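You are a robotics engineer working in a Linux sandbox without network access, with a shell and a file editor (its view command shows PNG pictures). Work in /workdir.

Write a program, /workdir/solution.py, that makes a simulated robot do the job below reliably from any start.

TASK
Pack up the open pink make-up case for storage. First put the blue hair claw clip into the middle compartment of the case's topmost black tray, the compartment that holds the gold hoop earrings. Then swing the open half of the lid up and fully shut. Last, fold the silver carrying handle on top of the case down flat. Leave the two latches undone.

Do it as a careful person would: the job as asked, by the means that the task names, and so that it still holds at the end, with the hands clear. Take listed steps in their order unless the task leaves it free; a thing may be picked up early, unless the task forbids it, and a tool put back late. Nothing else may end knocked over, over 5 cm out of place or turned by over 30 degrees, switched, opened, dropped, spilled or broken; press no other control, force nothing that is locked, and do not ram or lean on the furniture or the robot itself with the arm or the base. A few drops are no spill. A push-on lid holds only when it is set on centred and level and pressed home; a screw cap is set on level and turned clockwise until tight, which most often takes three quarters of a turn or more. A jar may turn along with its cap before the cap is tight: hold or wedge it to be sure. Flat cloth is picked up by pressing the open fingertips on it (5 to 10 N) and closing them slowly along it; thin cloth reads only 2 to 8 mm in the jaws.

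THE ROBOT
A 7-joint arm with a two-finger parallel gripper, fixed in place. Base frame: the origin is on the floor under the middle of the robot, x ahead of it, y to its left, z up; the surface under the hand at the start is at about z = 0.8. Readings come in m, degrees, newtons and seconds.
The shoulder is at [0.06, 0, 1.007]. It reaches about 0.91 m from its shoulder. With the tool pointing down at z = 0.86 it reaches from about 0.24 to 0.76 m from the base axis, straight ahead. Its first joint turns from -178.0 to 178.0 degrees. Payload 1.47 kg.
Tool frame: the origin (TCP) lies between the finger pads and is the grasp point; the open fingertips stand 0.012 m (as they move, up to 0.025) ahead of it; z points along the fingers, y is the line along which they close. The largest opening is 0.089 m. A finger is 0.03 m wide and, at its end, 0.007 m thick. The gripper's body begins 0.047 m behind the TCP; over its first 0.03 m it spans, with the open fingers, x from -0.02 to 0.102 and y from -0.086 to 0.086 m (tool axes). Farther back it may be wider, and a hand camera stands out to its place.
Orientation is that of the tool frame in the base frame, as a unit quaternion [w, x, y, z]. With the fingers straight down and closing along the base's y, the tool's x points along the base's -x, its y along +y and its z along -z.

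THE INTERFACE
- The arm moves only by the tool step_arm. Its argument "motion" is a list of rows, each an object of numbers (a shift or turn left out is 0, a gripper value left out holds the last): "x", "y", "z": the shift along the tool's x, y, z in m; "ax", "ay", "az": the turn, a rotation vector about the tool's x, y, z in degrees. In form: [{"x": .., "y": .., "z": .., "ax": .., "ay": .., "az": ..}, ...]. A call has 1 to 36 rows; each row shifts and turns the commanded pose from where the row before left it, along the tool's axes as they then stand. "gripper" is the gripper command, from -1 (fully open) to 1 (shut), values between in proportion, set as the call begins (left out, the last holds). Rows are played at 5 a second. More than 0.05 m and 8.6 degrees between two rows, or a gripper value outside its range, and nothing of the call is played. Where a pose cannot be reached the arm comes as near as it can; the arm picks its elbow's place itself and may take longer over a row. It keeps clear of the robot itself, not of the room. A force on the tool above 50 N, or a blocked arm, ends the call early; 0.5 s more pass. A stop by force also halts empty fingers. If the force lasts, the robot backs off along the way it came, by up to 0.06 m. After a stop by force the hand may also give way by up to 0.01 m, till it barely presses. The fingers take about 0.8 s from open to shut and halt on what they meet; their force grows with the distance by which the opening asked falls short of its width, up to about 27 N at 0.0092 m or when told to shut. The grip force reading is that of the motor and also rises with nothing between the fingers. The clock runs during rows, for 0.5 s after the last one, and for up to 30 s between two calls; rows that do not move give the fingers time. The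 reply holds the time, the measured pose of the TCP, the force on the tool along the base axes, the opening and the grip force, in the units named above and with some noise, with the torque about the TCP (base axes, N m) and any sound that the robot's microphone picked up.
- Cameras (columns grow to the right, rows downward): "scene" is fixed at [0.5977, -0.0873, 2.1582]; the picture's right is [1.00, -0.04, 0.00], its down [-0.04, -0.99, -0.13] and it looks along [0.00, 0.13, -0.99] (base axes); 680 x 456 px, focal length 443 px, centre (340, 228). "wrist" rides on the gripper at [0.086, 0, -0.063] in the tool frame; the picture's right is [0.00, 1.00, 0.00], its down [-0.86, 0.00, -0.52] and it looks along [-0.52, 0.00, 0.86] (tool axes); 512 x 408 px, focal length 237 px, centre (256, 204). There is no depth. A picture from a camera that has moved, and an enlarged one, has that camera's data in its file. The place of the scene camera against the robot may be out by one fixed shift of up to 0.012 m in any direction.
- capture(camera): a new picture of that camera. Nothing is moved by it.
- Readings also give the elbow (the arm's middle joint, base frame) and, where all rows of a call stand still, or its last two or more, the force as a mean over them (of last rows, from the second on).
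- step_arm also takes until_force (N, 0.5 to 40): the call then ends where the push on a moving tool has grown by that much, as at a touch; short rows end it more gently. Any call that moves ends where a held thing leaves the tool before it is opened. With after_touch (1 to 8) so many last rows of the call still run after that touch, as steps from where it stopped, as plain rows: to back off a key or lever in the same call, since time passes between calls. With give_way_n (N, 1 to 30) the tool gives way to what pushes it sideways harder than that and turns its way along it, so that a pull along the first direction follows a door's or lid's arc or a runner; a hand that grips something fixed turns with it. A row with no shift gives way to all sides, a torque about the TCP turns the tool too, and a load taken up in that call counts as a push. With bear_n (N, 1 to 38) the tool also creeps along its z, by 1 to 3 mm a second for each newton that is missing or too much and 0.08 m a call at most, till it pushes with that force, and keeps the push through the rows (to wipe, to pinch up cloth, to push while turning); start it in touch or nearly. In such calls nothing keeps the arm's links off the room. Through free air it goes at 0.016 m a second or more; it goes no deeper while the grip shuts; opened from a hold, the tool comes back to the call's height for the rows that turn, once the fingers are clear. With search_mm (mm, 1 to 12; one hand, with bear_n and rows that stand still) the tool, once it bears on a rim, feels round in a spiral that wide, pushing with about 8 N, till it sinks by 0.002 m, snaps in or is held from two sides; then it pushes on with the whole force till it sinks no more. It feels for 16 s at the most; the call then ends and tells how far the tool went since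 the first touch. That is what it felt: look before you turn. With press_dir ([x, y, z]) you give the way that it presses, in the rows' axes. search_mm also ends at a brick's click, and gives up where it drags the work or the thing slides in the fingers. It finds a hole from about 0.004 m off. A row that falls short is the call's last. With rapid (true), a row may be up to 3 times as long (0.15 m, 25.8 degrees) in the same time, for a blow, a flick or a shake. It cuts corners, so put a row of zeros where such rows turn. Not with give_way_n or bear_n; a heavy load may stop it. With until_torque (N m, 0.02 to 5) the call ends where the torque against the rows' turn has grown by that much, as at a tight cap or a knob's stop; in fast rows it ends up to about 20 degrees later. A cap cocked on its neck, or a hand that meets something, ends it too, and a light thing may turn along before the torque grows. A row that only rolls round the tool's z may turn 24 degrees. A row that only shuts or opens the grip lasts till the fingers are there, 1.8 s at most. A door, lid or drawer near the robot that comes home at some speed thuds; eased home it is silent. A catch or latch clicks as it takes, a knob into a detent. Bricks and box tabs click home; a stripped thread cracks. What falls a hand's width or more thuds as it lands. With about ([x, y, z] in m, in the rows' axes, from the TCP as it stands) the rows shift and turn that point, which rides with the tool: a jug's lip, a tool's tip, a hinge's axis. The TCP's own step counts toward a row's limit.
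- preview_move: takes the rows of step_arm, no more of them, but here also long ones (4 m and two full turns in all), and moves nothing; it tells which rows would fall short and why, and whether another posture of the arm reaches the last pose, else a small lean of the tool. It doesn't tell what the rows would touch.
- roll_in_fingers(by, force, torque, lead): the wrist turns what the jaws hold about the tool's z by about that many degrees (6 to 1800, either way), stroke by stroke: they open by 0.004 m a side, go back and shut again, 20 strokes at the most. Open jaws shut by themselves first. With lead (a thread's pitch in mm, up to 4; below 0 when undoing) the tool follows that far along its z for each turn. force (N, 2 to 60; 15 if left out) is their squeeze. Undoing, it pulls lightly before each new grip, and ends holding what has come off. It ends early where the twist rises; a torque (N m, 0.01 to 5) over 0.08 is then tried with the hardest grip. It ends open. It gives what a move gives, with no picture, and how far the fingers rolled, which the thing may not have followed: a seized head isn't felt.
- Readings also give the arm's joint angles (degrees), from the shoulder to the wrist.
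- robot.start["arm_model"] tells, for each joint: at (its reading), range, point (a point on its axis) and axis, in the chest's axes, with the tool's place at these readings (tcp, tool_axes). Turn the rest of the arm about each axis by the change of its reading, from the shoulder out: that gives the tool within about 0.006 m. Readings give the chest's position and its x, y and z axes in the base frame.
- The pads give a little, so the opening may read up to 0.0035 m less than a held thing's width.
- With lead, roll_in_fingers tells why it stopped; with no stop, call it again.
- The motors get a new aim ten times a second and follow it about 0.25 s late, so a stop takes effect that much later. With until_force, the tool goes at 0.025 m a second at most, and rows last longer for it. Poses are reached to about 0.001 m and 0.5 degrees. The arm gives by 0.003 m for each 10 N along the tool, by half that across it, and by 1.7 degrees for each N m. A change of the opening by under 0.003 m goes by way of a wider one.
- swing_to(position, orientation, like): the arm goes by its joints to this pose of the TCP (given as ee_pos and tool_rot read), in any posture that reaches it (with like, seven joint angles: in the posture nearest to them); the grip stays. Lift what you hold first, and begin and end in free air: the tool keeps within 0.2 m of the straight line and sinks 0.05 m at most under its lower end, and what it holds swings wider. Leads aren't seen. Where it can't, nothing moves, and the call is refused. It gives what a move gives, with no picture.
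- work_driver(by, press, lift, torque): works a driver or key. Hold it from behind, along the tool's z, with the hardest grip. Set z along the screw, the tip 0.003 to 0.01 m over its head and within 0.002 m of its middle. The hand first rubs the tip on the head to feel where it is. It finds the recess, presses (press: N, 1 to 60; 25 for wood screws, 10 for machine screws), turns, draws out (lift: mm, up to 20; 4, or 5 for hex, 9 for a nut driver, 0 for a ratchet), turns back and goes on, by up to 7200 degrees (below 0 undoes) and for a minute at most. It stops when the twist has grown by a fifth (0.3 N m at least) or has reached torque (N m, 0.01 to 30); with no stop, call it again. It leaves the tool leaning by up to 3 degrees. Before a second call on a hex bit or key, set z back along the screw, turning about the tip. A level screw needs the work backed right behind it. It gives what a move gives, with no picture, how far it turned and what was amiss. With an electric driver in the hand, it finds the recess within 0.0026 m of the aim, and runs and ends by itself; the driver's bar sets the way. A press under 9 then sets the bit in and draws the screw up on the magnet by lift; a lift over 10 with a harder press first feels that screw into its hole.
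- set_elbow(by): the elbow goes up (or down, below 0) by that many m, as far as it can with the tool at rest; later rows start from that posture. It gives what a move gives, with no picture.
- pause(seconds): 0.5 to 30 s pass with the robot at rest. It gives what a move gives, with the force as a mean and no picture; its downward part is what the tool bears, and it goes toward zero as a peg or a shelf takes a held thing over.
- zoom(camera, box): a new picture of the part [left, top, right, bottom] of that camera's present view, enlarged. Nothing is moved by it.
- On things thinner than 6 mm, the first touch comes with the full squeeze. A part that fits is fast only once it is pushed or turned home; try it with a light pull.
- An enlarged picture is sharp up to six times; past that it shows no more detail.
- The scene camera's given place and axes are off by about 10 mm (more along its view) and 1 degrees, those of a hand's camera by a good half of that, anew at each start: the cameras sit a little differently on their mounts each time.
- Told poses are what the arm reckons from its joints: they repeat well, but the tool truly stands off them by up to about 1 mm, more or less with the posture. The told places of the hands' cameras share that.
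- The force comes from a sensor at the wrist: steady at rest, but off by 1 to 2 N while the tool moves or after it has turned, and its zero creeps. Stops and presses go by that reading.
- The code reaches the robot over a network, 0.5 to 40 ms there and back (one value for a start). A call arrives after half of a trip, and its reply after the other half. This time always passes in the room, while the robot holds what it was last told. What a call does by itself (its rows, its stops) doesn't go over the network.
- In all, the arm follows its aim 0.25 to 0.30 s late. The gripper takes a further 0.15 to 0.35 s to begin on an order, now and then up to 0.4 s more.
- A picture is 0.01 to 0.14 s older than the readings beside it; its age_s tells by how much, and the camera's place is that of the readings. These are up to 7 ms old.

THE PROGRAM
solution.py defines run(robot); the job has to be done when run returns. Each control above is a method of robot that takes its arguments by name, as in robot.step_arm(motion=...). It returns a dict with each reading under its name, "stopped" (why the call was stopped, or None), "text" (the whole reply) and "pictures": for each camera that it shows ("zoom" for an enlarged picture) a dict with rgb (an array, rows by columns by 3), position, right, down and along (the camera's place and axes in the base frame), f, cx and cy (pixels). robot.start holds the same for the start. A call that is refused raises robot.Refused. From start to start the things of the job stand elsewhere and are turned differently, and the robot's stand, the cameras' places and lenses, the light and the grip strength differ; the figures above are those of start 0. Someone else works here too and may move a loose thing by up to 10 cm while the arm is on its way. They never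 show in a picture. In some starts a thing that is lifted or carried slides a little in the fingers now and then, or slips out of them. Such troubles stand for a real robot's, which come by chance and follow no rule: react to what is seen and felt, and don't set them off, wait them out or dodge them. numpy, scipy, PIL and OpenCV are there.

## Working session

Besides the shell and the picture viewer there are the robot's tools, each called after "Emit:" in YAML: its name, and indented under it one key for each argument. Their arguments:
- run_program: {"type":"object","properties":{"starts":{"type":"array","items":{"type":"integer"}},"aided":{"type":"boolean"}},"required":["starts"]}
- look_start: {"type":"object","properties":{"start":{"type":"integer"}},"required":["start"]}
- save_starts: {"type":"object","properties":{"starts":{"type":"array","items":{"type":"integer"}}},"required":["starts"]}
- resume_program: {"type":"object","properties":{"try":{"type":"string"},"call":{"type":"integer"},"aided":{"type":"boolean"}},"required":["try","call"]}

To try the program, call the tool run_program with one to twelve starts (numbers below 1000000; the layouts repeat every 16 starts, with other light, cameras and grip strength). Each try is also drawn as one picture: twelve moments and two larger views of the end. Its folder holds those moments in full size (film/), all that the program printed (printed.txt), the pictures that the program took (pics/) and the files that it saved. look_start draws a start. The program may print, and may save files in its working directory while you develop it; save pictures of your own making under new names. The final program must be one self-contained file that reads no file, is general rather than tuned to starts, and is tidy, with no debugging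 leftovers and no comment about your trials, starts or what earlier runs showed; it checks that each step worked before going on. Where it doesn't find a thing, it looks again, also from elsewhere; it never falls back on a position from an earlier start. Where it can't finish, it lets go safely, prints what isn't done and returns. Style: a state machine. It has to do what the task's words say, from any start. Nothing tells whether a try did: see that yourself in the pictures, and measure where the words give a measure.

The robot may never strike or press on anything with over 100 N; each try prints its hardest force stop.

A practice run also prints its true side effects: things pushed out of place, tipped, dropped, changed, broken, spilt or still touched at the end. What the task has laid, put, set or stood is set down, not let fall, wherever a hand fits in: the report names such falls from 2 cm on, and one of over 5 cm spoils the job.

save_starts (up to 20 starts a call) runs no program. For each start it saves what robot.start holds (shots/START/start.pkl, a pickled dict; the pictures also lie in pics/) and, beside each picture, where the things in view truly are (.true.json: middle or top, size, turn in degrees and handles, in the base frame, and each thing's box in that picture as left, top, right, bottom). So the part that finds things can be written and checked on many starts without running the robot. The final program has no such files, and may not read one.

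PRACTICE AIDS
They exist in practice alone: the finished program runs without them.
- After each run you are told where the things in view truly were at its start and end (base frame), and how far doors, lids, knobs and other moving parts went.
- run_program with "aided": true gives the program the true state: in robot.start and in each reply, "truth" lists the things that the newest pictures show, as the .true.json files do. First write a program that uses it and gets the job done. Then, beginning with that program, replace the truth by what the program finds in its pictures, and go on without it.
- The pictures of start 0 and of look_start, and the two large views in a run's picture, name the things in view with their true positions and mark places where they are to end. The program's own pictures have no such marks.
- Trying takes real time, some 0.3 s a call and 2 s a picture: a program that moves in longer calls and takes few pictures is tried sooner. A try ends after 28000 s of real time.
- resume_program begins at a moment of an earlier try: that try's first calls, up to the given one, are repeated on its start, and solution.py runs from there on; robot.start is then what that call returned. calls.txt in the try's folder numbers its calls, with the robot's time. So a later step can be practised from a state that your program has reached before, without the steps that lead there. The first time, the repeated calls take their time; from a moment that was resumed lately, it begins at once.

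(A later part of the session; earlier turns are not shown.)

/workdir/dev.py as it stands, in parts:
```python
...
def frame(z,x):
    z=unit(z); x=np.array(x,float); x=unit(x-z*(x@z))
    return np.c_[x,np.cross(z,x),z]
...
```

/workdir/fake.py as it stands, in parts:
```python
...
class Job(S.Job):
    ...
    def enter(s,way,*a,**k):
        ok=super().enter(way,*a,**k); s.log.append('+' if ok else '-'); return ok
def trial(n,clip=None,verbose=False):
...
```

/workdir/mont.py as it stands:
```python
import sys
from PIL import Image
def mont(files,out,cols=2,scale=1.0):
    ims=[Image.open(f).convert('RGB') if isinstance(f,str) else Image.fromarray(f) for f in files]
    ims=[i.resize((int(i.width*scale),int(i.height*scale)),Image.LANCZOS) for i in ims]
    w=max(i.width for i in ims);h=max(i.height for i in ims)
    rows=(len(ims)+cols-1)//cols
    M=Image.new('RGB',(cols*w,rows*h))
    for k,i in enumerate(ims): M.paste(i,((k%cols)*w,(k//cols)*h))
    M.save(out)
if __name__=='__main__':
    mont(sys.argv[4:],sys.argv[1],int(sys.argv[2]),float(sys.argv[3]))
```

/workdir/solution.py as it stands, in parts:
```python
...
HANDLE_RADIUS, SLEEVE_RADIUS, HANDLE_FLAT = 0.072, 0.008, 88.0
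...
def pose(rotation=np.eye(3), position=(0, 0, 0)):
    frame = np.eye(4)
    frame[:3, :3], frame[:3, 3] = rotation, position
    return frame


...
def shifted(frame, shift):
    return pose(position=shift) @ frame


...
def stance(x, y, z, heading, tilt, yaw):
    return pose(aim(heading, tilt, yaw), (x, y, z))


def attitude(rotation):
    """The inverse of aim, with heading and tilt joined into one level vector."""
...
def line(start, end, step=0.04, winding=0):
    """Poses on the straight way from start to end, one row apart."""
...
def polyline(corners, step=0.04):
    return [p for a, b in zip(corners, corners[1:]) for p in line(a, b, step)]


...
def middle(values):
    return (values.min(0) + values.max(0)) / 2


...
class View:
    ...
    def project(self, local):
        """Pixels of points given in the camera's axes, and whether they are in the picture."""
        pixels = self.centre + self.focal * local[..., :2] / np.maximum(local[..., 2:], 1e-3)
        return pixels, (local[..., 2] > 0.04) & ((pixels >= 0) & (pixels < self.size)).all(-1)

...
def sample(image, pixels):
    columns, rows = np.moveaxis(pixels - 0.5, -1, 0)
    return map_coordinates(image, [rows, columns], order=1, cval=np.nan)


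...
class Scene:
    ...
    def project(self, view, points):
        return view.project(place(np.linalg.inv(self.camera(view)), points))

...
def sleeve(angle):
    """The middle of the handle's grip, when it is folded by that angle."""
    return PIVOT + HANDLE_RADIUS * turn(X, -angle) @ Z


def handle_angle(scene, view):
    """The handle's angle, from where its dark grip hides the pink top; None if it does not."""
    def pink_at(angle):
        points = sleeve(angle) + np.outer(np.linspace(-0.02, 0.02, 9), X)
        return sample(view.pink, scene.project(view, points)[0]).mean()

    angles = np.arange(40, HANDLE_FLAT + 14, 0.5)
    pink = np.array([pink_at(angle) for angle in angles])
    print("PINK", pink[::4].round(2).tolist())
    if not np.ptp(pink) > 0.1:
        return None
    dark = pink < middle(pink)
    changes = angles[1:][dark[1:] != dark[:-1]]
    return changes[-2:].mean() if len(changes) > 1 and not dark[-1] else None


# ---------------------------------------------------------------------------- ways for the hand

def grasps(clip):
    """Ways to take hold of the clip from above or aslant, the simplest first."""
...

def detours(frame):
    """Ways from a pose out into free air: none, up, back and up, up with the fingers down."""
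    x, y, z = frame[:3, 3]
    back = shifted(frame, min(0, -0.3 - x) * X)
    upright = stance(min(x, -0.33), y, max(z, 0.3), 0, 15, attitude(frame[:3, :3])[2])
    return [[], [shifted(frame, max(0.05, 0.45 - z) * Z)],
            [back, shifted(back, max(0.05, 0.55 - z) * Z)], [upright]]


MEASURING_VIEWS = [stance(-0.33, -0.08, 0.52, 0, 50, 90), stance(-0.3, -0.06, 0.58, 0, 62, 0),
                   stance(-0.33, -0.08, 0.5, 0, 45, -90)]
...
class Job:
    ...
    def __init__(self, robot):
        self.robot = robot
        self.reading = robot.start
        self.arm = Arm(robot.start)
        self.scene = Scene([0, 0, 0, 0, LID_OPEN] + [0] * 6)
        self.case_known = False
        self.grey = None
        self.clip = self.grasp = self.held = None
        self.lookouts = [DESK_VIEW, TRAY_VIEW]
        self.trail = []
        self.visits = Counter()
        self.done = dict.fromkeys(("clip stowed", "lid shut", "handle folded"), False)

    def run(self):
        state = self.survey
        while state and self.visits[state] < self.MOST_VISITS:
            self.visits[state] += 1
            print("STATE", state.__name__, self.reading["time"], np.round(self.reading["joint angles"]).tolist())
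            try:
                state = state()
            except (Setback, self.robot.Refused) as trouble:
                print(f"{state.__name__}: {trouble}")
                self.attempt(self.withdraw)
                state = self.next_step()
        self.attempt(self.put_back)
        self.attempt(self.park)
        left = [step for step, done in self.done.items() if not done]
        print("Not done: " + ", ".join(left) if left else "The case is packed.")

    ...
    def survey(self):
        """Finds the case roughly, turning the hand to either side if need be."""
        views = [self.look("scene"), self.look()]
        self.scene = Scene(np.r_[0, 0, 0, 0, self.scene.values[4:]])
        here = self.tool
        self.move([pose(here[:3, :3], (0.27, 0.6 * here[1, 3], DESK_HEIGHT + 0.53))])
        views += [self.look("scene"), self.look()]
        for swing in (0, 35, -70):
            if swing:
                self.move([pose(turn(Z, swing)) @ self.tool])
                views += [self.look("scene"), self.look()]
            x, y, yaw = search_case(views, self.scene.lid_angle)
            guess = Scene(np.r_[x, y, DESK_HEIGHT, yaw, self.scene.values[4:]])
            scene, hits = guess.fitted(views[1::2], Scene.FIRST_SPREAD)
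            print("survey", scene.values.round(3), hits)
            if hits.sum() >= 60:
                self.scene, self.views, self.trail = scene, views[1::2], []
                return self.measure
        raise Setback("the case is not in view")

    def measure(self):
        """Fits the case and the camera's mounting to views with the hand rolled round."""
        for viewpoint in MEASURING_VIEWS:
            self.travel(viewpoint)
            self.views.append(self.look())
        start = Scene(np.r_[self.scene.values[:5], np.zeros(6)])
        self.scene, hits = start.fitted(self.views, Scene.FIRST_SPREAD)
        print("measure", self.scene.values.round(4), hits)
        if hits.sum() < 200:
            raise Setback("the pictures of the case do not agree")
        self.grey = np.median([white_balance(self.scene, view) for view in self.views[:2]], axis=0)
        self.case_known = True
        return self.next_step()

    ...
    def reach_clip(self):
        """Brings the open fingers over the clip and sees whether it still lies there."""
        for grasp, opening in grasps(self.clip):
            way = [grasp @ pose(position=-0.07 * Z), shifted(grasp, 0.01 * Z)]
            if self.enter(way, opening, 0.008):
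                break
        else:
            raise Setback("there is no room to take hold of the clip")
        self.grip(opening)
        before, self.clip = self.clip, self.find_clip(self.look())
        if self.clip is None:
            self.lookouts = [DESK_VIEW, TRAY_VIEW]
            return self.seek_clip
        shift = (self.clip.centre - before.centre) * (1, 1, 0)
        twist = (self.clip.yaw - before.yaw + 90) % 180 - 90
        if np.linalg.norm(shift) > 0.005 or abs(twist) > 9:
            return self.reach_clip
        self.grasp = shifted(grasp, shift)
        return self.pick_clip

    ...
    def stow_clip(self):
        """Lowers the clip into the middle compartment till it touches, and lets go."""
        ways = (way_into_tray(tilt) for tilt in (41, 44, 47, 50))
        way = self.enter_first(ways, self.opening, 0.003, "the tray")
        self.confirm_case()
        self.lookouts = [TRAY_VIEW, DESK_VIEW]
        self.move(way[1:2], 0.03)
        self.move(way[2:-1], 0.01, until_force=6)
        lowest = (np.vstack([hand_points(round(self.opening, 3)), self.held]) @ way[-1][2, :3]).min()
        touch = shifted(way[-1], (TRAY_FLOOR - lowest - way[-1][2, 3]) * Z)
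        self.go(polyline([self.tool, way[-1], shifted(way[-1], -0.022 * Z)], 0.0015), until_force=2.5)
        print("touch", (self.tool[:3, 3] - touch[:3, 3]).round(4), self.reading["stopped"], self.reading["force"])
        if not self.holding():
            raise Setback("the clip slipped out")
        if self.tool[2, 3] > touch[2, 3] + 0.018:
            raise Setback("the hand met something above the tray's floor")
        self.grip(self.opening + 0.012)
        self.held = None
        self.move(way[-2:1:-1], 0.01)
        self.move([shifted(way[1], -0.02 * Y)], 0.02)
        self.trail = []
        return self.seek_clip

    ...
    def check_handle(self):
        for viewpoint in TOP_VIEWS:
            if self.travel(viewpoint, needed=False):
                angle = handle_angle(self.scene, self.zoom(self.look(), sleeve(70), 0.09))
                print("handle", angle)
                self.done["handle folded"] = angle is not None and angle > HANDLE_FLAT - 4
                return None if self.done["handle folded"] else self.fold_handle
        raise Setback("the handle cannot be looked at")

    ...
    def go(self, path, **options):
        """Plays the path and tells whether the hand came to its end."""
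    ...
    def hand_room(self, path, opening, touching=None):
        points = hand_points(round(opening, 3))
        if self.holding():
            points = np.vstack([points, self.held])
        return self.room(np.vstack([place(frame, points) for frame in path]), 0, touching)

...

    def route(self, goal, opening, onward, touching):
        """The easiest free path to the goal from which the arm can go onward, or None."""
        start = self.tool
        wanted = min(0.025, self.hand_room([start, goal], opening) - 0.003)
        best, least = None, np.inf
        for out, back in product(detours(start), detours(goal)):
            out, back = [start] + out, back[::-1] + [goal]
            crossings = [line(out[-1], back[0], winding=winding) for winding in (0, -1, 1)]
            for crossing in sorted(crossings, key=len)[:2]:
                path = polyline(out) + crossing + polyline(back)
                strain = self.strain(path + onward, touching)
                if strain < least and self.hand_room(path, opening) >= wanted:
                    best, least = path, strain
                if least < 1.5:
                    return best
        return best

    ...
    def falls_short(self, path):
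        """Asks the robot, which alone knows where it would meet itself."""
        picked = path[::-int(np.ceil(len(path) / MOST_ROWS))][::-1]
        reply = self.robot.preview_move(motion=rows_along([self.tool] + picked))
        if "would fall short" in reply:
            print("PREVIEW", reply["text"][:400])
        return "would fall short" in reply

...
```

```bash
cd /workdir && python3 - <<'E'
s=open('solution.py').read()
a=s.index('def detours'); b=s.index('MEASURING_VIEWS = ')
s=s[:a]+'''def exits(frame):
    """Ways from a pose out into free air: none, straight up, back and up."""
    x, _, z = frame[:3, 3]
    back = shifted(frame, min(0, -0.3 - x) * X)
    return [[], [shifted(frame, max(0.05, 0.45 - z) * Z)],
            [back, shifted(back, max(0.05, 0.55 - z) * Z)]]


def routes(start, goal):
    """Paths from start to goal: plain ones, then wide ones that lead the elbow another way."""
    for out, back in product(exits(start), exits(goal)):
        out, back = [start] + out, back[::-1] + [goal]
        crossings = [line(out[-1], back[0], winding=winding) for winding in (0, -1, 1)]
        for crossing in sorted(crossings, key=len)[:2]:
            yield polyline(out) + crossing + polyline(back)
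    yaw = attitude(line(start, goal)[0][:3, :3])[2]
    for first, second in product((0.1, -0.15, -0.35), (None, -0.3, -0.55)):
        spots = [stance(-0.27, first, 0.53, 0, 10, yaw)] if first else []
        spots += [stance(-0.3, second, 0.36, 0, 10, attitude(goal[:3, :3])[2])] if second else []
        yield polyline([start] + spots + [goal])


'''+s[b:]
a=s.index('    def route(self'); b=s.index('        self.trail = []\n        if not self.go(path + path[-1:]):')
s=s[:a]+'''    def route(self, goal, opening, onward, touching, most_strain):
        """The easiest free path to the goal from which the arm can go onward, or None."""
        wanted = min(0.025, self.hand_room([self.tool, goal], opening) - 0.003)
        best, least = None, most_strain
        for path in routes(self.tool, goal):
            strain = self.strain(path + onward, touching)
            if strain < least and self.hand_room(path, opening) >= wanted:
                best, least = path, strain
            if least < 1.5:
                break
        self.last_strain = least
        return best

    def enter(self, way, opening, margin, touching=None, most_strain=np.inf):
        """Goes to the start of the way, if the hand can then follow it with that margin."""
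        onward = polyline(way)
        if self.hand_room(way + polyline(way, 0.01), opening, touching) < margin:
            return False
        path = self.route(way[0], max(opening, self.opening), onward, touching, most_strain)
        if path is None or self.falls_short(path + onward):
            return False
'''+s[b:]
s=s.replace('''        for grasp, opening in grasps(self.clip):
            way = [grasp @ pose(position=-0.07 * Z), shifted(grasp, 0.01 * Z)]
            if self.enter(way, opening, 0.008):
''','''        for most_strain, (grasp, opening) in product((3.5, np.inf), grasps(self.clip)):
            way = [grasp @ pose(position=-0.07 * Z), shifted(grasp, 0.01 * Z)]
            if self.enter(way, opening, 0.008, most_strain=most_strain):
''')
open('solution.py','w').write(s)
f=open('fake.py').read()
f=f.replace("s.log.append('+' if ok else '-')","s.log.append(f' {s.last_strain:.1f}' if ok else '-')").replace("[:60]","[:110]")
open('fake.py','w').write(f)
E
python3 fake.py
```

```text
0 [ -0.26   0.04 -31.  ]  0.3 0.1 0.4 0.1------- 0.2- 0.6 0.2 0.3 1.6 0.4 0.1 0.2 0.1 0.1 ['The case is packed.'] T 135 cpu 1.7 J4 43.0 149.0 max [100.  63. 103. 149.  70. 139. 138.]
1 [ -0.31  -0.24 128.  ]  0.3 0.2 0.4 0.1 0.8 0.5 0.1 0.6 1.3 0.9 0.1 0.2 0.1 0.2 ['The case is packed.'] T 136 cpu 1.6 J4 33.0 160.0 max [ 78.  74.  75. 160.  99. 137. 155.]
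2 [ -0.43   0.16 -79.  ]  0.4 0.2 0.7 0.2 0.9 0.9 0.2 0.4 2.7 0.5 0.1 0.2 0.1 0.1 ['The case is packed.'] T 142 cpu 2.1 J4 66.0 156.0 max [ 77.  91. 102. 156.  66. 138. 144.]
3 [ -0.3    0.23 140.  ]  0.3 0.1 0.4 0.1 0.2 0.6 0.1 0.5 1.6 0.9 0.1 0.1 0.1 0.2 ['The case is packed.'] T 135 cpu 1.8 J4 64.0 155.0 max [ 72.  73.  99. 155.  71. 134. 145.]
4 [ -0.3    0.11 -84.  ]  0.8 0.4 0.4 0.2 0.6 0.6 0.4 0.5 1.8 0.3 0.1 0.2 0.1 0.1 ['The case is packed.'] T 139 cpu 2.2 J4 60.0 151.0 max [ 61.  80. 104. 151.  79. 133. 147.]
5 [ -0.37  -0.15 149.  ]  0.4 0.2 0.4 0.2 2.4 0.6 0.1 0.5 1.3 1.0 0.1 0.2 0.1 0.2 ['The case is packed.'] T 138 cpu 2.0 J4 34.0 173.0 max [100.  74.  47. 173.  96. 139. 155.]
6 [ -0.33   0.08 -42.  ]  0.3 0.2 0.2 0.1 0.2 0.4 0.1 0.3 1.1 0.4 0.1 0.2 0.1 0.1 ['The case is packed.'] T 136 cpu 1.5 J4 59.0 146.0 max [ 78.  63.  31. 146.  97. 137. 149.]
7 [  -0.34   -0.12 -122.  ]  0.6 0.4 0.3 0.2 1.1 0.3 0.2 0.4 1.1 0.4 0.1 0.2 0.1 0.2 ['The case is packed.'] T 137 cpu 1.5 J4 61.0 160.0 max [ 79.  68.  68. 160. 103. 133. 152.]
8 [  -0.44   -0.03 -129.  ]  0.5 0.3 0.5 0.2------- 2.8- 0.7 0.1 0.5 1.2 0.8 0.2 0.2 0.1 0.2 ['The case is packed.'] T 160 cpu 5.3 J4 44.0 152.0 max [ 90.  78.  75. 152.  97. 144. 162.]
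9 [  -0.26   -0.07 -163.  ]  0.4 0.3 0.6 0.2-------- 3.3 1.1 0.1 1.0 2.0 1.4 0.2 0.1 0.1 0.3 ['The case is packed.'] T 151 cpu 2.5 J4 52.0 167.0 max [100.  79. 106. 167.  89. 139. 143.]
10 [ -0.33   0.17 -13.  ]  0.4 0.2 0.3 0.1 0.1 0.7 0.2 0.2 1.1 0.3 0.1 0.2 0.1 0.1 ['The case is packed.'] T 138 cpu 1.4 J4 34.0 141.0 max [ 75.  58.  60. 141. 107. 132. 150.]
11 [ -0.35   0.19 115.  ]  0.3 0.2 0.6 0.2 1.1 0.6 0.1 1.0 1.9 1.5 0.2 0.1 0.1 0.2 ['The case is packed.'] T 138 cpu 2.0 J4 72.0 160.0 max [ 72.  80.  97. 160.  63. 134. 148.]
12 [-0.44 -0.02  6.  ]  0.5 0.2 0.9 0.2 1.9 2.6 0.4 0.5---- 0.5---- 0.5---- 0.5---- 0.5---- 0.5---- 0.5---- 0.5---- 0.1 ['shut_lid: the lid is out of reach', 'shut_lid: the lid is out of reach', 'shut_lid: the lid is out of reach', 'shut_lid: the lid is out of reach'] T 94 cpu 17.8 J4 50.0 169.0 max [ 90.  71. 101. 169.  66. 142. 163.]
13 [-0.35 -0.21 37.  ]  0.2 0.1 0.4 0.1 2.3 0.7 0.1 0.4 1.8 0.9 0.1 0.2 0.1 0.1 ['The case is packed.'] T 137 cpu 2.0 J4 52.0 165.0 max [ 81.  74.  94. 165.  73. 134. 146.]
14 [ -0.31  -0.11 -15.  ]  0.4 0.3 0.6 0.2 1.9 0.6 0.1 1.1 2.0 1.5 0.2 0.1 0.1 0.3 ['The case is packed.'] T 137 cpu 2.1 J4 52.0 170.0 max [100.  79. 100. 170.  63. 139. 138.]
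15 [ -0.35   0.06 114.  ]  0.4 0.2 0.4 0.2 0.5 0.6 0.1 0.5 1.3 0.9 0.1 0.2 0.1 0.2 ['The case is packed.'] T 138 cpu 1.6 J4 35.0 153.0 max [100.  74.  56. 153.  99. 139. 155.]
```

```bash
cd /workdir && python3 - <<'E'
s=open('solution.py').read()
a=s.index("    yaw = attitude(line(start, goal)[0][:3, :3])[2]"); b=s.index('MEASURING_VIEWS = ')
s=s[:a]+'''    dice = np.random.default_rng(0)
    for _ in range(40):
        spots = dice.uniform([(-0.3, -0.4, 0.5, 0), (-0.42, -0.6, 0.25, 0)],
                             [(-0.1, 0.1, 0.56, 40), (-0.26, 0.1, 0.5, 40)])
        yield polyline([start] + [stance(x, y, z, 0, tilt, attitude(end[:3, :3])[2])
                                  for (x, y, z, tilt), end in zip(spots, (start, goal))] + [goal])


'''+s[b:]
s=s.replace('''            if least < 1.5:
                break''','''            if least < 1.5 + count / 25:
                break''').replace("for path in routes(self.tool, goal):","for count, path in enumerate(routes(self.tool, goal)):")
open('solution.py','w').write(s)
E
python3 fake.py
```

```text
0 [ -0.26   0.04 -31.  ]  0.3 0.1 0.4 0.1------- 0.2- 0.6 0.2 0.3 2.7 0.3 0.1 0.2 0.1 0.1 ['The case is packed.'] T 135 cpu 2.0 J4 55.0 153.0 max [100.  93. 101. 153.  71. 139. 138.]
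1 [ -0.31  -0.24 128.  ]  0.3 0.2 0.4 0.1 0.8 0.5 0.1 0.6 2.2 0.7 0.1 0.2 0.1 0.1 ['The case is packed.'] T 132 cpu 1.4 J4 72.0 171.0 max [ 78.  90. 102. 171.  63. 137. 139.]
2 [ -0.43   0.16 -79.  ]  0.4 0.2 0.7 0.2 0.9 0.8 0.2 0.4 1.9 0.7 0.1 0.2 0.1 0.2 ['The case is packed.'] T 144 cpu 2.3 J4 42.0 153.0 max [ 77.  69. 108. 153.  75. 138. 145.]
3 [ -0.3    0.23 140.  ]  0.3 0.1 0.4 0.1 0.2 0.6 0.1 0.5 1.6 0.9 0.1 0.1 0.1 0.2 ['The case is packed.'] T 135 cpu 1.4 J4 50.0 156.0 max [ 72.  73.  97. 156.  64. 134. 141.]
4 [ -0.3    0.11 -84.  ]  0.8 0.4 0.4 0.2 0.6 0.7 3.7 1.8 1.6 0.3 0.1 0.2 0.1 0.1 ['The case is packed.'] T 145 cpu 3.2 J4 35.0 151.0 max [ 61.  83. 122. 151.  80. 133. 147.]
5 [ -0.37  -0.15 149.  ]  0.4 0.2 0.4 0.2 2.4 0.6 0.1 0.5 1.4 0.9 0.1 0.2 0.1 0.2 ['The case is packed.'] T 141 cpu 2.0 J4 49.0 172.0 max [100.  73.  68. 172. 101. 139. 155.]
6 [ -0.33   0.08 -42.  ]  0.3 0.2 0.2 0.1 0.2 0.4 0.1 0.3 2.1 0.3 0.1 0.2 0.1 0.1 ['The case is packed.'] T 132 cpu 1.4 J4 61.0 160.0 max [ 78.  92. 100. 160.  77. 137. 140.]
7 [  -0.34   -0.12 -122.  ]  0.6 0.4 0.3 0.2 1.1 0.3 0.2 0.4 1.1 0.4 0.1 0.2 0.1 0.2 ['The case is packed.'] T 137 cpu 1.4 J4 39.0 160.0 max [ 85.  68.  61. 160.  97. 133. 152.]
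8 [  -0.44   -0.03 -129.  ]  0.5 0.3 0.5 0.2------- 2.8- 0.7 0.3 0.5 1.2 0.7 0.1 0.2 0.1 0.2 ['The case is packed.'] T 145 cpu 9.0 J4 40.0 158.0 max [ 80.  68. 103. 158. 100. 131. 165.]
9 [  -0.26   -0.07 -163.  ]  0.4 0.3 0.6 0.2-------- 3.3 1.1 0.1 1.0 1.8 1.5 0.2 0.2 0.1 0.3 ['The case is packed.'] T 148 cpu 2.8 J4 60.0 167.0 max [100.  81. 102. 167.  89. 139. 138.]
10 [ -0.33   0.17 -13.  ]  0.4 0.2 0.3 0.1 0.1 0.7 0.2 0.2 1.2 0.4 0.2 0.2 0.1 0.2 ['The case is packed.'] T 139 cpu 1.6 J4 29.0 139.0 max [ 92.  58.  56. 139.  95. 132. 150.]
11 [ -0.35   0.19 115.  ]  0.3 0.2 0.6 0.2 1.1 0.6 0.1 1.0 2.2 1.4 0.2 0.1 0.1 0.2 ['The case is packed.'] T 136 cpu 1.4 J4 65.0 161.0 max [ 72.  79.  99. 161.  62. 134. 148.]
12 [-0.44 -0.02  6.  ]  0.5 0.2 0.9 0.2 1.9 2.5 0.4 0.5--- 8.2 0.9 0.2 1.0 0.2 0.1 ['The case is packed.'] T 140 cpu 5.2 J4 62.0 169.0 max [109. 112. 116. 169. 128. 142. 166.]
13 [-0.35 -0.21 37.  ]  0.2 0.1 0.4 0.1 2.2 0.7 0.1 0.4 1.8 0.9 0.1 0.2 0.1 0.1 ['The case is packed.'] T 141 cpu 1.8 J4 42.0 165.0 max [ 81.  74.  95. 165.  80. 134. 154.]
14 [ -0.31  -0.11 -15.  ]  0.4 0.3 0.6 0.2 1.9 0.6 0.1 1.1 1.9 1.6 0.2 0.2 0.1 0.3 ['The case is packed.'] T 138 cpu 1.9 J4 59.0 170.0 max [100.  81. 104. 170.  69. 139. 141.]
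15 [ -0.35   0.06 114.  ]  0.4 0.2 0.4 0.2 0.5 0.6 0.1 0.5 1.3 0.9 0.1 0.2 0.1 0.2 ['The case is packed.'] T 137 cpu 1.8 J4 49.0 153.0 max [100.  73.  62. 153. 100. 139. 155.]
```

Emit:
run_program:
  starts: [15]

```text
start 15: the program ran to its end; ended at 144 s after 72 calls; force stops 0; side effects: none; picture: runs/008_start15/film.png
truly, at the start (base frame, m): hair claw clip middle [0.322, 0.229, 0.816], turned 114.0 degrees; lift-out tray jewellery compartment top [0.672, 0.17, 1.121], turned 0.0 degrees; make-up case plain lid middle [0.672, -0.151, 0.992], turned to 92.0 degrees (shut 0.0, open 92.0); make-up case handle middle [0.672, 0.191, 1.324], turned to 0.0 degrees (shut 0.0, open 88.0); blotting sheet box middle [0.553, 0.136, 1.132], turned -1.0 degrees; make-up case left latch middle [0.532, 0.206, 1.288], turned to 120.0 degrees (shut 0.0, open 120.0); nail gem box middle [0.553, 0.204, 1.132], turned 1.0 degrees; eyeshadow palette lid middle [0.606, 0.108, 1.052], turned to -0.0 degrees (shut 0.0, open 120.0); eyeshadow palette middle [0.606, 0.108, 1.043], turned 1.0 degrees; hoop earring middle [0.677, 0.133, 1.123], turned 10.0 degrees; lift-out tray middle [0.672, 0.17, 1.144], turned 0.0 degrees; hoop earring middle [0.668, 0.201, 1.123], turned -90.0 degrees; earring card middle [0.672, 0.198, 1.121], turned 14.0 degrees; make-up case upper plain-side tray middle [0.672, 0.107, 1.045], slid to 0.0 (shut 0.0, open 0.115); make-up case handle lid middle [0.672, 0.268, 1.14], turned to -0.0 degrees (shut 0.0, open 92.0); make-up case upper handle-side tray middle [0.672, 0.232, 1.045], slid to 0.0 (shut 0.0, open 0.115)
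truly, at the end (base frame, m): make-up case plain lid middle [0.672, 0.071, 1.139], turned to -0.0 degrees (shut 0.0, open 92.0); make-up case handle middle [0.672, 0.247, 1.27], turned to 88.0 degrees (shut 0.0, open 88.0); make-up case left latch middle [0.532, 0.206, 1.288], turned to 120.0 degrees (shut 0.0, open 120.0); lift-out tray middle [0.672, 0.17, 1.144], turned 0.0 degrees; make-up case handle lid middle [0.672, 0.268, 1.14], turned to -0.0 degrees (shut 0.0, open 92.0)
truly, parts that move: make-up case plain lid turns from 0 (shut) to 92 (open) degrees: 92 at the start, -0 to 92 on the way, -0 at the end; make-up case handle turns from 0 (shut) to 88 (open) degrees: 0 at the start, 0 to 88 on the way, 88 at the end; make-up case left latch turns from 0 (shut) to 120 (open) degrees: 120 at the start, 120 to 120 on the way, 120 at the end; eyeshadow palette lid turns from 0 (shut) to 120 (open) degrees: -0 at the start, -0 to -0 on the way, -0 at the end; make-up case upper plain-side tray slides from 0 (shut) to 115 (open) mm: 0 at the start, 0 to 0 on the way, 0 at the end; make-up case handle lid turns from 0 (shut) to 92 (open) degrees: -0 at the start, -0 to -0 on the way, -0 at the end; make-up case upper handle-side tray slides from 0 (shut) to 115 (open) mm: 0 at the start, 0 to 0 on the way, 0 at the end; hair claw jaw turns from 0 (shut) to 50 (open) degrees: -0 at the start, -0 to -0 on the way, -0 at the end
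n the row's line, as far along as the tool got [0.0, 0.5, 0.6]
STATE seek_clip 61.1 [25.0, 7.0, -34.0, 82.0, 48.0, 70.0, 112.0]
clip [ 0.0189 -0.0037  0.337 ] 228 1.31
STATE check_lid 69.5 [36.0, -20.0, -28.0, 106.0, 8.0, 44.0, -22.0]
lid [ 0.6724  0.1707  0.8005 -0.1725 91.8322] [13 44 10  0 33]
STATE shut_lid 72.0 [11.0, -66.0, 3.0, 139.0, -12.0, 51.0, 17.0]
swept [0.1, 0.0, -0.3]
home [-0.0003 -0.002  -0.0013] stopped in row 20: the force on the tool changed by as much as was asked; the commanded pose now lies on the row's line, as far along as the tool got [-0.1, -0.6, 0.6]
STATE check_lid 109.1 [8.0, -64.0, -11.0, 158.0, 15.0, 18.0, -27.0]
lid [ 0.6727  0.1716  0.8005 -0.1367  0.3941] [13 45  9 26 55]
STATE check_handle 110.9 [-8.0, -68.0, 10.0, 138.0, 11.0, 51.0, -1.0]
PINK [0.44999998807907104, 0.41999998688697815, 0.38999998569488525, 0.33000001311302185, 0.3100000023841858, 0.28999999165534973, 0.30000001192092896, 0.3499999940395355, 0.38999998569488525, 0.41999998688697815, 0.44999998807907104, 0.46000000834465027, 0.4699999988079071, 0.46000000834465027, 0.4699999988079071, 0.44999998807907104, 0.46000000834465027, 0.4699999988079071, 0.4699999988079071, 0.46000000834465027, 0.46000000834465027, 0.46000000834465027, 0.46000000834465027, 0.4699999988079071, 0.4699999988079071, 0.46000000834465027, 0.46000000834465027, 0.4699999988079071, 0.46000000834465027, 0.46000000834465027, 0.4699999988079071]
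handle 50.0
STATE fold_handle 114.6 [25.0, -22.0, -17.0, 101.0, 34.0, 47.0, -45.0]
swept (45, 70) [-0.2, 0.1, 0.0]
home [-0.      0.0004 -0.0017] stopped in row 29: the force on the tool changed by as much as was asked; the commanded pose now lies on the row's line, as far along as the tool got [0.1, -0.4, 0.6]
STATE check_handle 137.8 [40.0, 0.0, -21.0, 72.0, -0.0, 59.0, -62.0]
PINK [0.44999998807907104, 0.4399999976158142, 0.4099999964237213, 0.3700000047683716, 0.33000001311302185, 0.3199999928474426, 0.3400000035762787, 0.3700000047683716, 0.4000000059604645, 0.4300000071525574, 0.46000000834465027, 0.46000000834465027, 0.46000000834465027, 0.46000000834465027, 0.4699999988079071, 0.46000000834465027, 0.4699999988079071, 0.46000000834465027, 0.27000001072883606, 0.029999999329447746, 0.009999999776482582, 0.009999999776482582, 0.019999999552965164, 0.009999999776482582, 0.009999999776482582, 0.019999999552965164, 0.05000000074505806, 0.10999999940395355, 0.23999999463558197, 0.4300000071525574, 0.5299999713897705]
handle 86.25
The case is packed.
```

View /workdir/runs/008_start15/film.png

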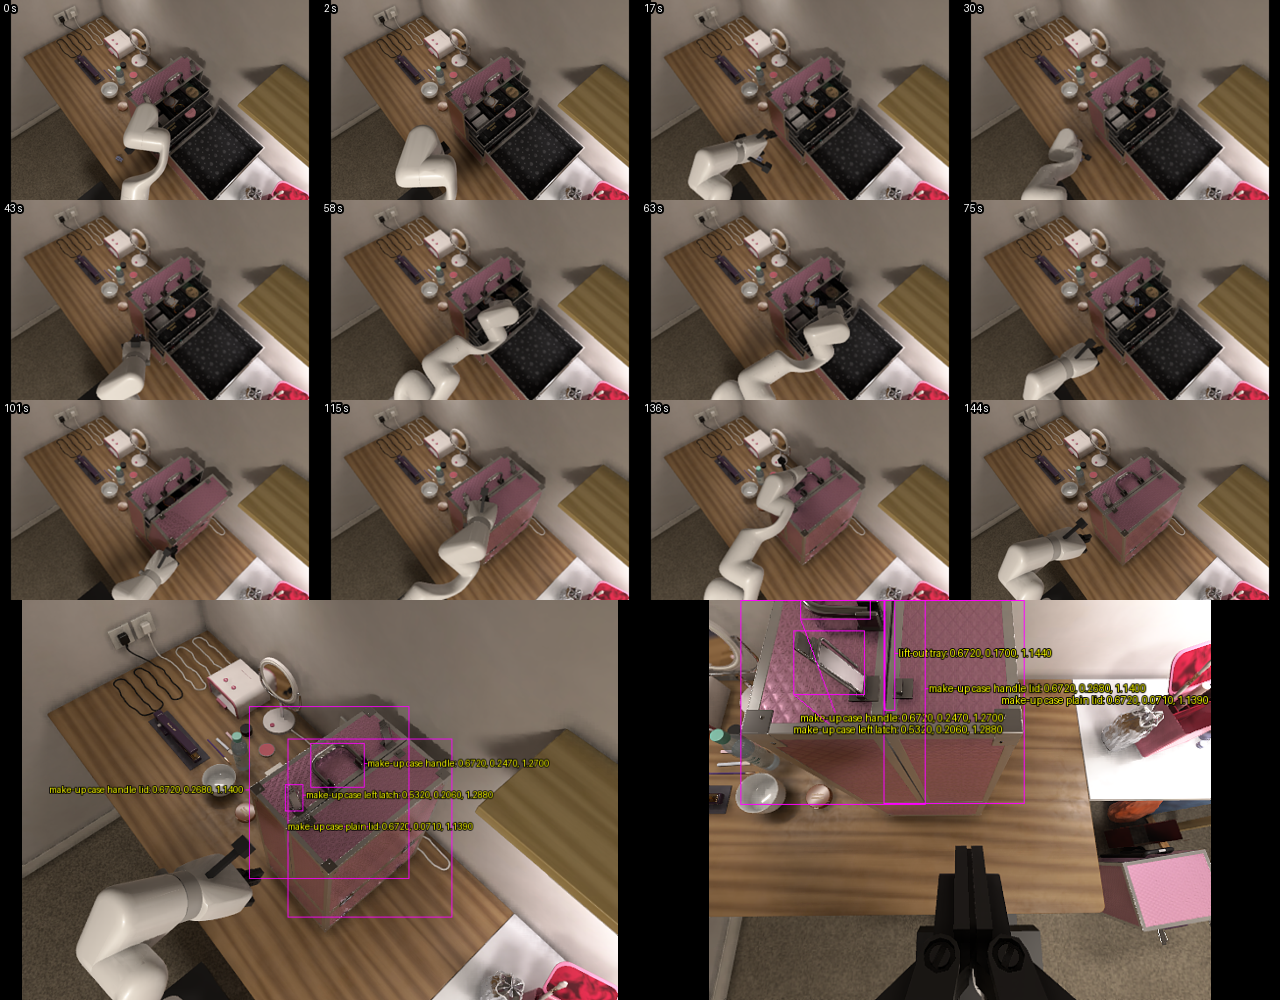

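```bash
cd /workdir && cp solution.py v1.py && grep -v PINK runs/008_start15/printed.txt | cut -c1-200 | head -20; ls runs/008_start15/pics/*.png | xargs -n1 basename | tr '\n' ' '; python3 mont.py /tmp/m1.png 4 0.7 $(ls runs/008_start15/pics/*.png | grep -v scene | tail -16)
```

```text
STATE survey 0.0 [104.0, -36.0, -53.0, 83.0, -32.0, 117.0, -139.0]
survey [ 6.7400e-01  1.7600e-01  8.0700e-01  2.0000e-02  9.2335e+01 -0.0000e+00
 -0.0000e+00  1.0000e-03 -1.7800e-01  2.4000e-02  2.4900e-01] [  2  76 111   0  94]
STATE measure 1.7 [92.0, -36.0, -27.0, 71.0, -24.0, 139.0, -129.0]
measure [ 6.72400e-01  1.71300e-01  8.00500e-01 -1.43900e-01  9.23681e+01
 -3.60000e-03 -5.00000e-03  4.80000e-03 -1.50400e-01 -9.10000e-03
  4.37300e-01] [ 51 188 205   0 175]
STATE seek_clip 17.2 [19.0, -53.0, 6.0, 119.0, -13.0, 72.0, 114.0]
clip [-0.3576  0.0551  0.016 ] 111 1.37
STATE reach_clip 24.4 [47.0, -36.0, -4.0, 114.0, -12.0, 91.0, 43.0]
clip [-0.3559  0.0538  0.016 ] 111 1.47
STATE pick_clip 29.9 [35.0, -20.0, 8.0, 148.0, 4.0, 51.0, 109.0]
grip 0.0241
STATE stow_clip 39.1 [36.0, -19.0, 6.0, 148.0, 3.0, 51.0, 109.0]
confirm [-0.0004  0.0012  0.      0.1073  0.    ] [ 0 42 15  0  0]
touch [-0.0002  0.      0.0024] stopped in row 18: the force on the tool changed by as much as was asked; the commanded pose now lies on the row's line, as far along as the tool got [0.0, 0.5, 0.6]
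STATE seek_clip 61.1 [25.0, 7.0, -34.0, 82.0, 48.0, 70.0, 112.0]
clip [ 0.0189 -0.0037  0.337 ] 228 1.31
STATE check_lid 69.5 [36.0, -20.0, -28.0, 106.0, 8.0, 44.0, -22.0]
lid [ 0.6724  0.1707  0.8005 -0.1725 91.8322] [13 44 10  0 33]
000_scene.png 000_wrist.png 001_scene.png 002_wrist.png 004_scene.png 005_wrist.png 009_wrist.png 012_wrist.png 016_wrist.png 021_wrist.png 022_zoom.png 027_wrist.png 028_zoom.png 037_wrist.png 051_wrist.png 052_zoom.png 055_wrist.png 069_wrist.png 073_wrist.png 074_zoom.png 086_wrist.png 087_zoom.png 
```

View /tmp/m1.png

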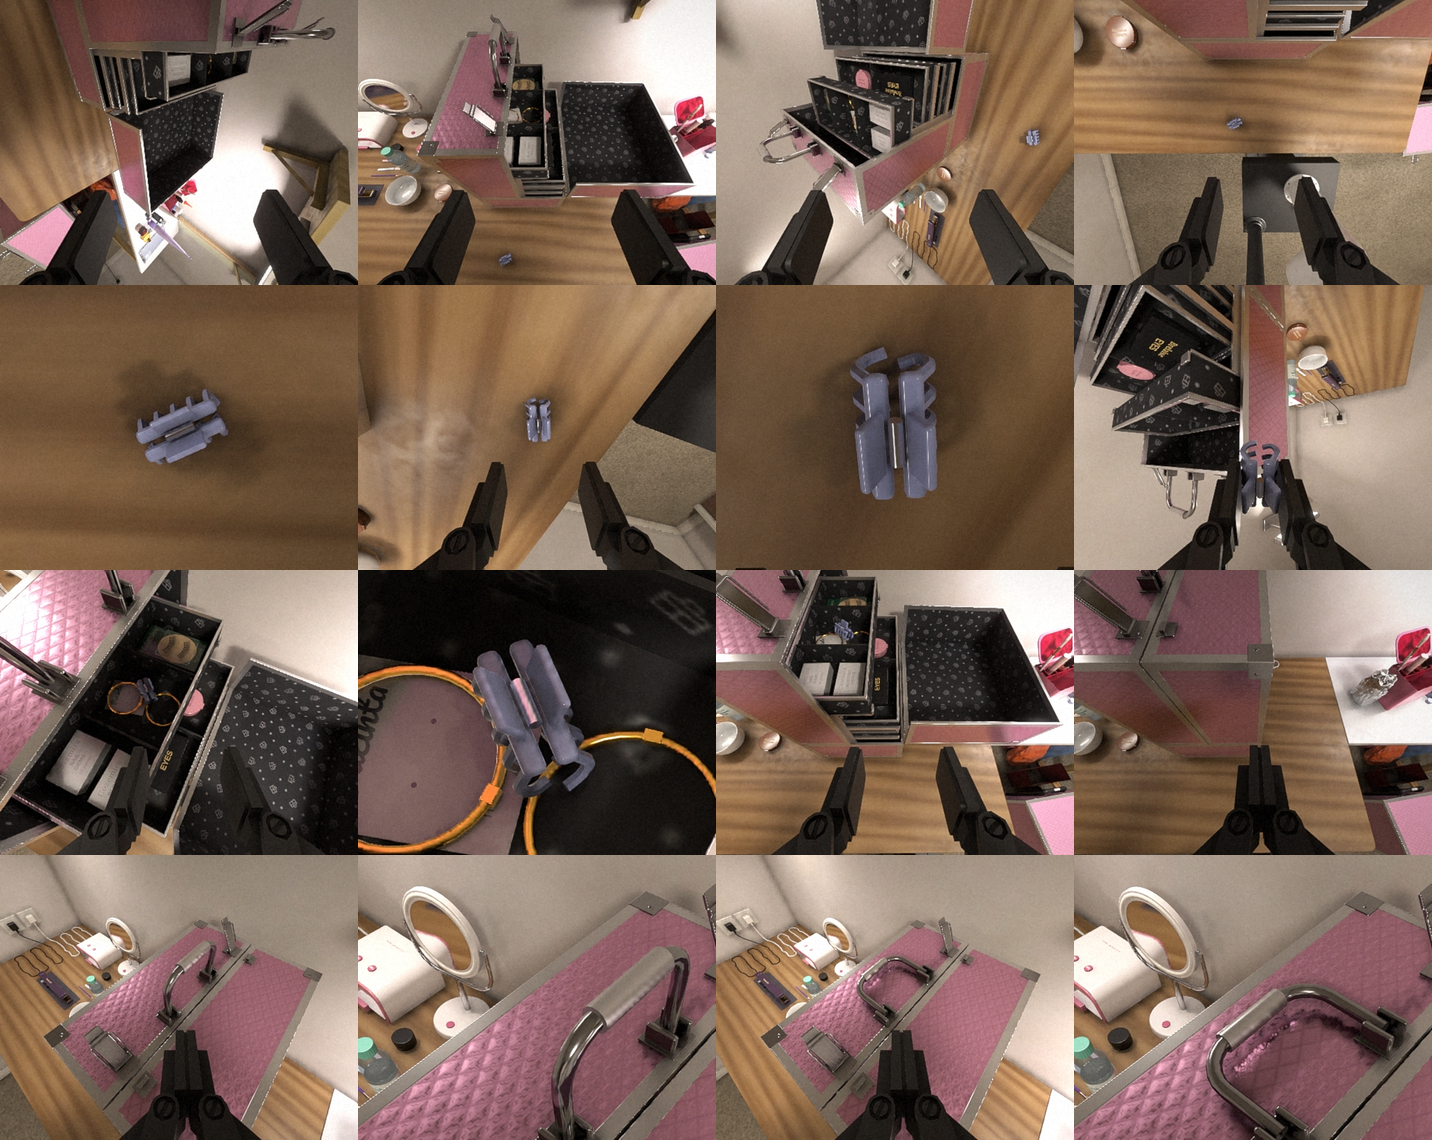

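```bash
cd /workdir && python3 - <<'E'
s=open('solution.py').read()
a=s.index('def handle_angle'); b=s.index('# ---------------------------------------------------------------------------- ways for the hand')
s=s[:a]+'''def handle_angle(scene, view):
    """The handle's angle, from where its grey grip hides the pink top; 0 if it does not."""
    def pink_at(angle):
        points = sleeve(angle) + np.outer(np.linspace(-0.02, 0.02, 9), X)
        return np.nan_to_num(sample(view.pink, scene.project(view, points)[0])).mean()

    angles = np.arange(50, HANDLE_FLAT + 14, 0.5)
    pink = np.array([pink_at(angle) for angle in angles])
    hidden = angles[pink < middle(pink)]
    return np.median(hidden) if np.ptp(pink) > 0.6 * pink.max() > 0 else 0


'''+s[b:]
s=s.replace('''angle is not None and angle > HANDLE_FLAT - 4''','''angle > HANDLE_FLAT - 5''')
s=s.replace('''print("survey", scene.values.round(3), hits)''','''print("survey", hits)''')
s=s.replace('''self.scene.values.round(4), hits)
        if hits.sum() < 200''','''self.scene.values.round(4).tolist(), hits)
        if hits.sum() < 200''')
s=s.replace('''self.reading["stopped"], self.reading["force"])''','''bool(self.reading["stopped"]), self.reading["force"])''')
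s=s.replace('''        print("Not done: "''','''        print("." * 1200)
        print("Not done: "''') if False else s
open('solution.py','w').write(s)
E
cat > rep.py <<'E'
import sys,glob,re
for d in sorted(glob.glob(f'/workdir/runs/{sys.argv[1]}_*')):
    L=open(d+'/printed.txt').read().split('\n')
    print('==',d.split('/')[-1],' | '.join(re.sub(r'\s+',' ',l)[:int(sys.argv[2]) if len(sys.argv)>2 else 120] for l in L if l and not l.startswith(('STATE','swept'))))
E
```

```text
(no output)
```

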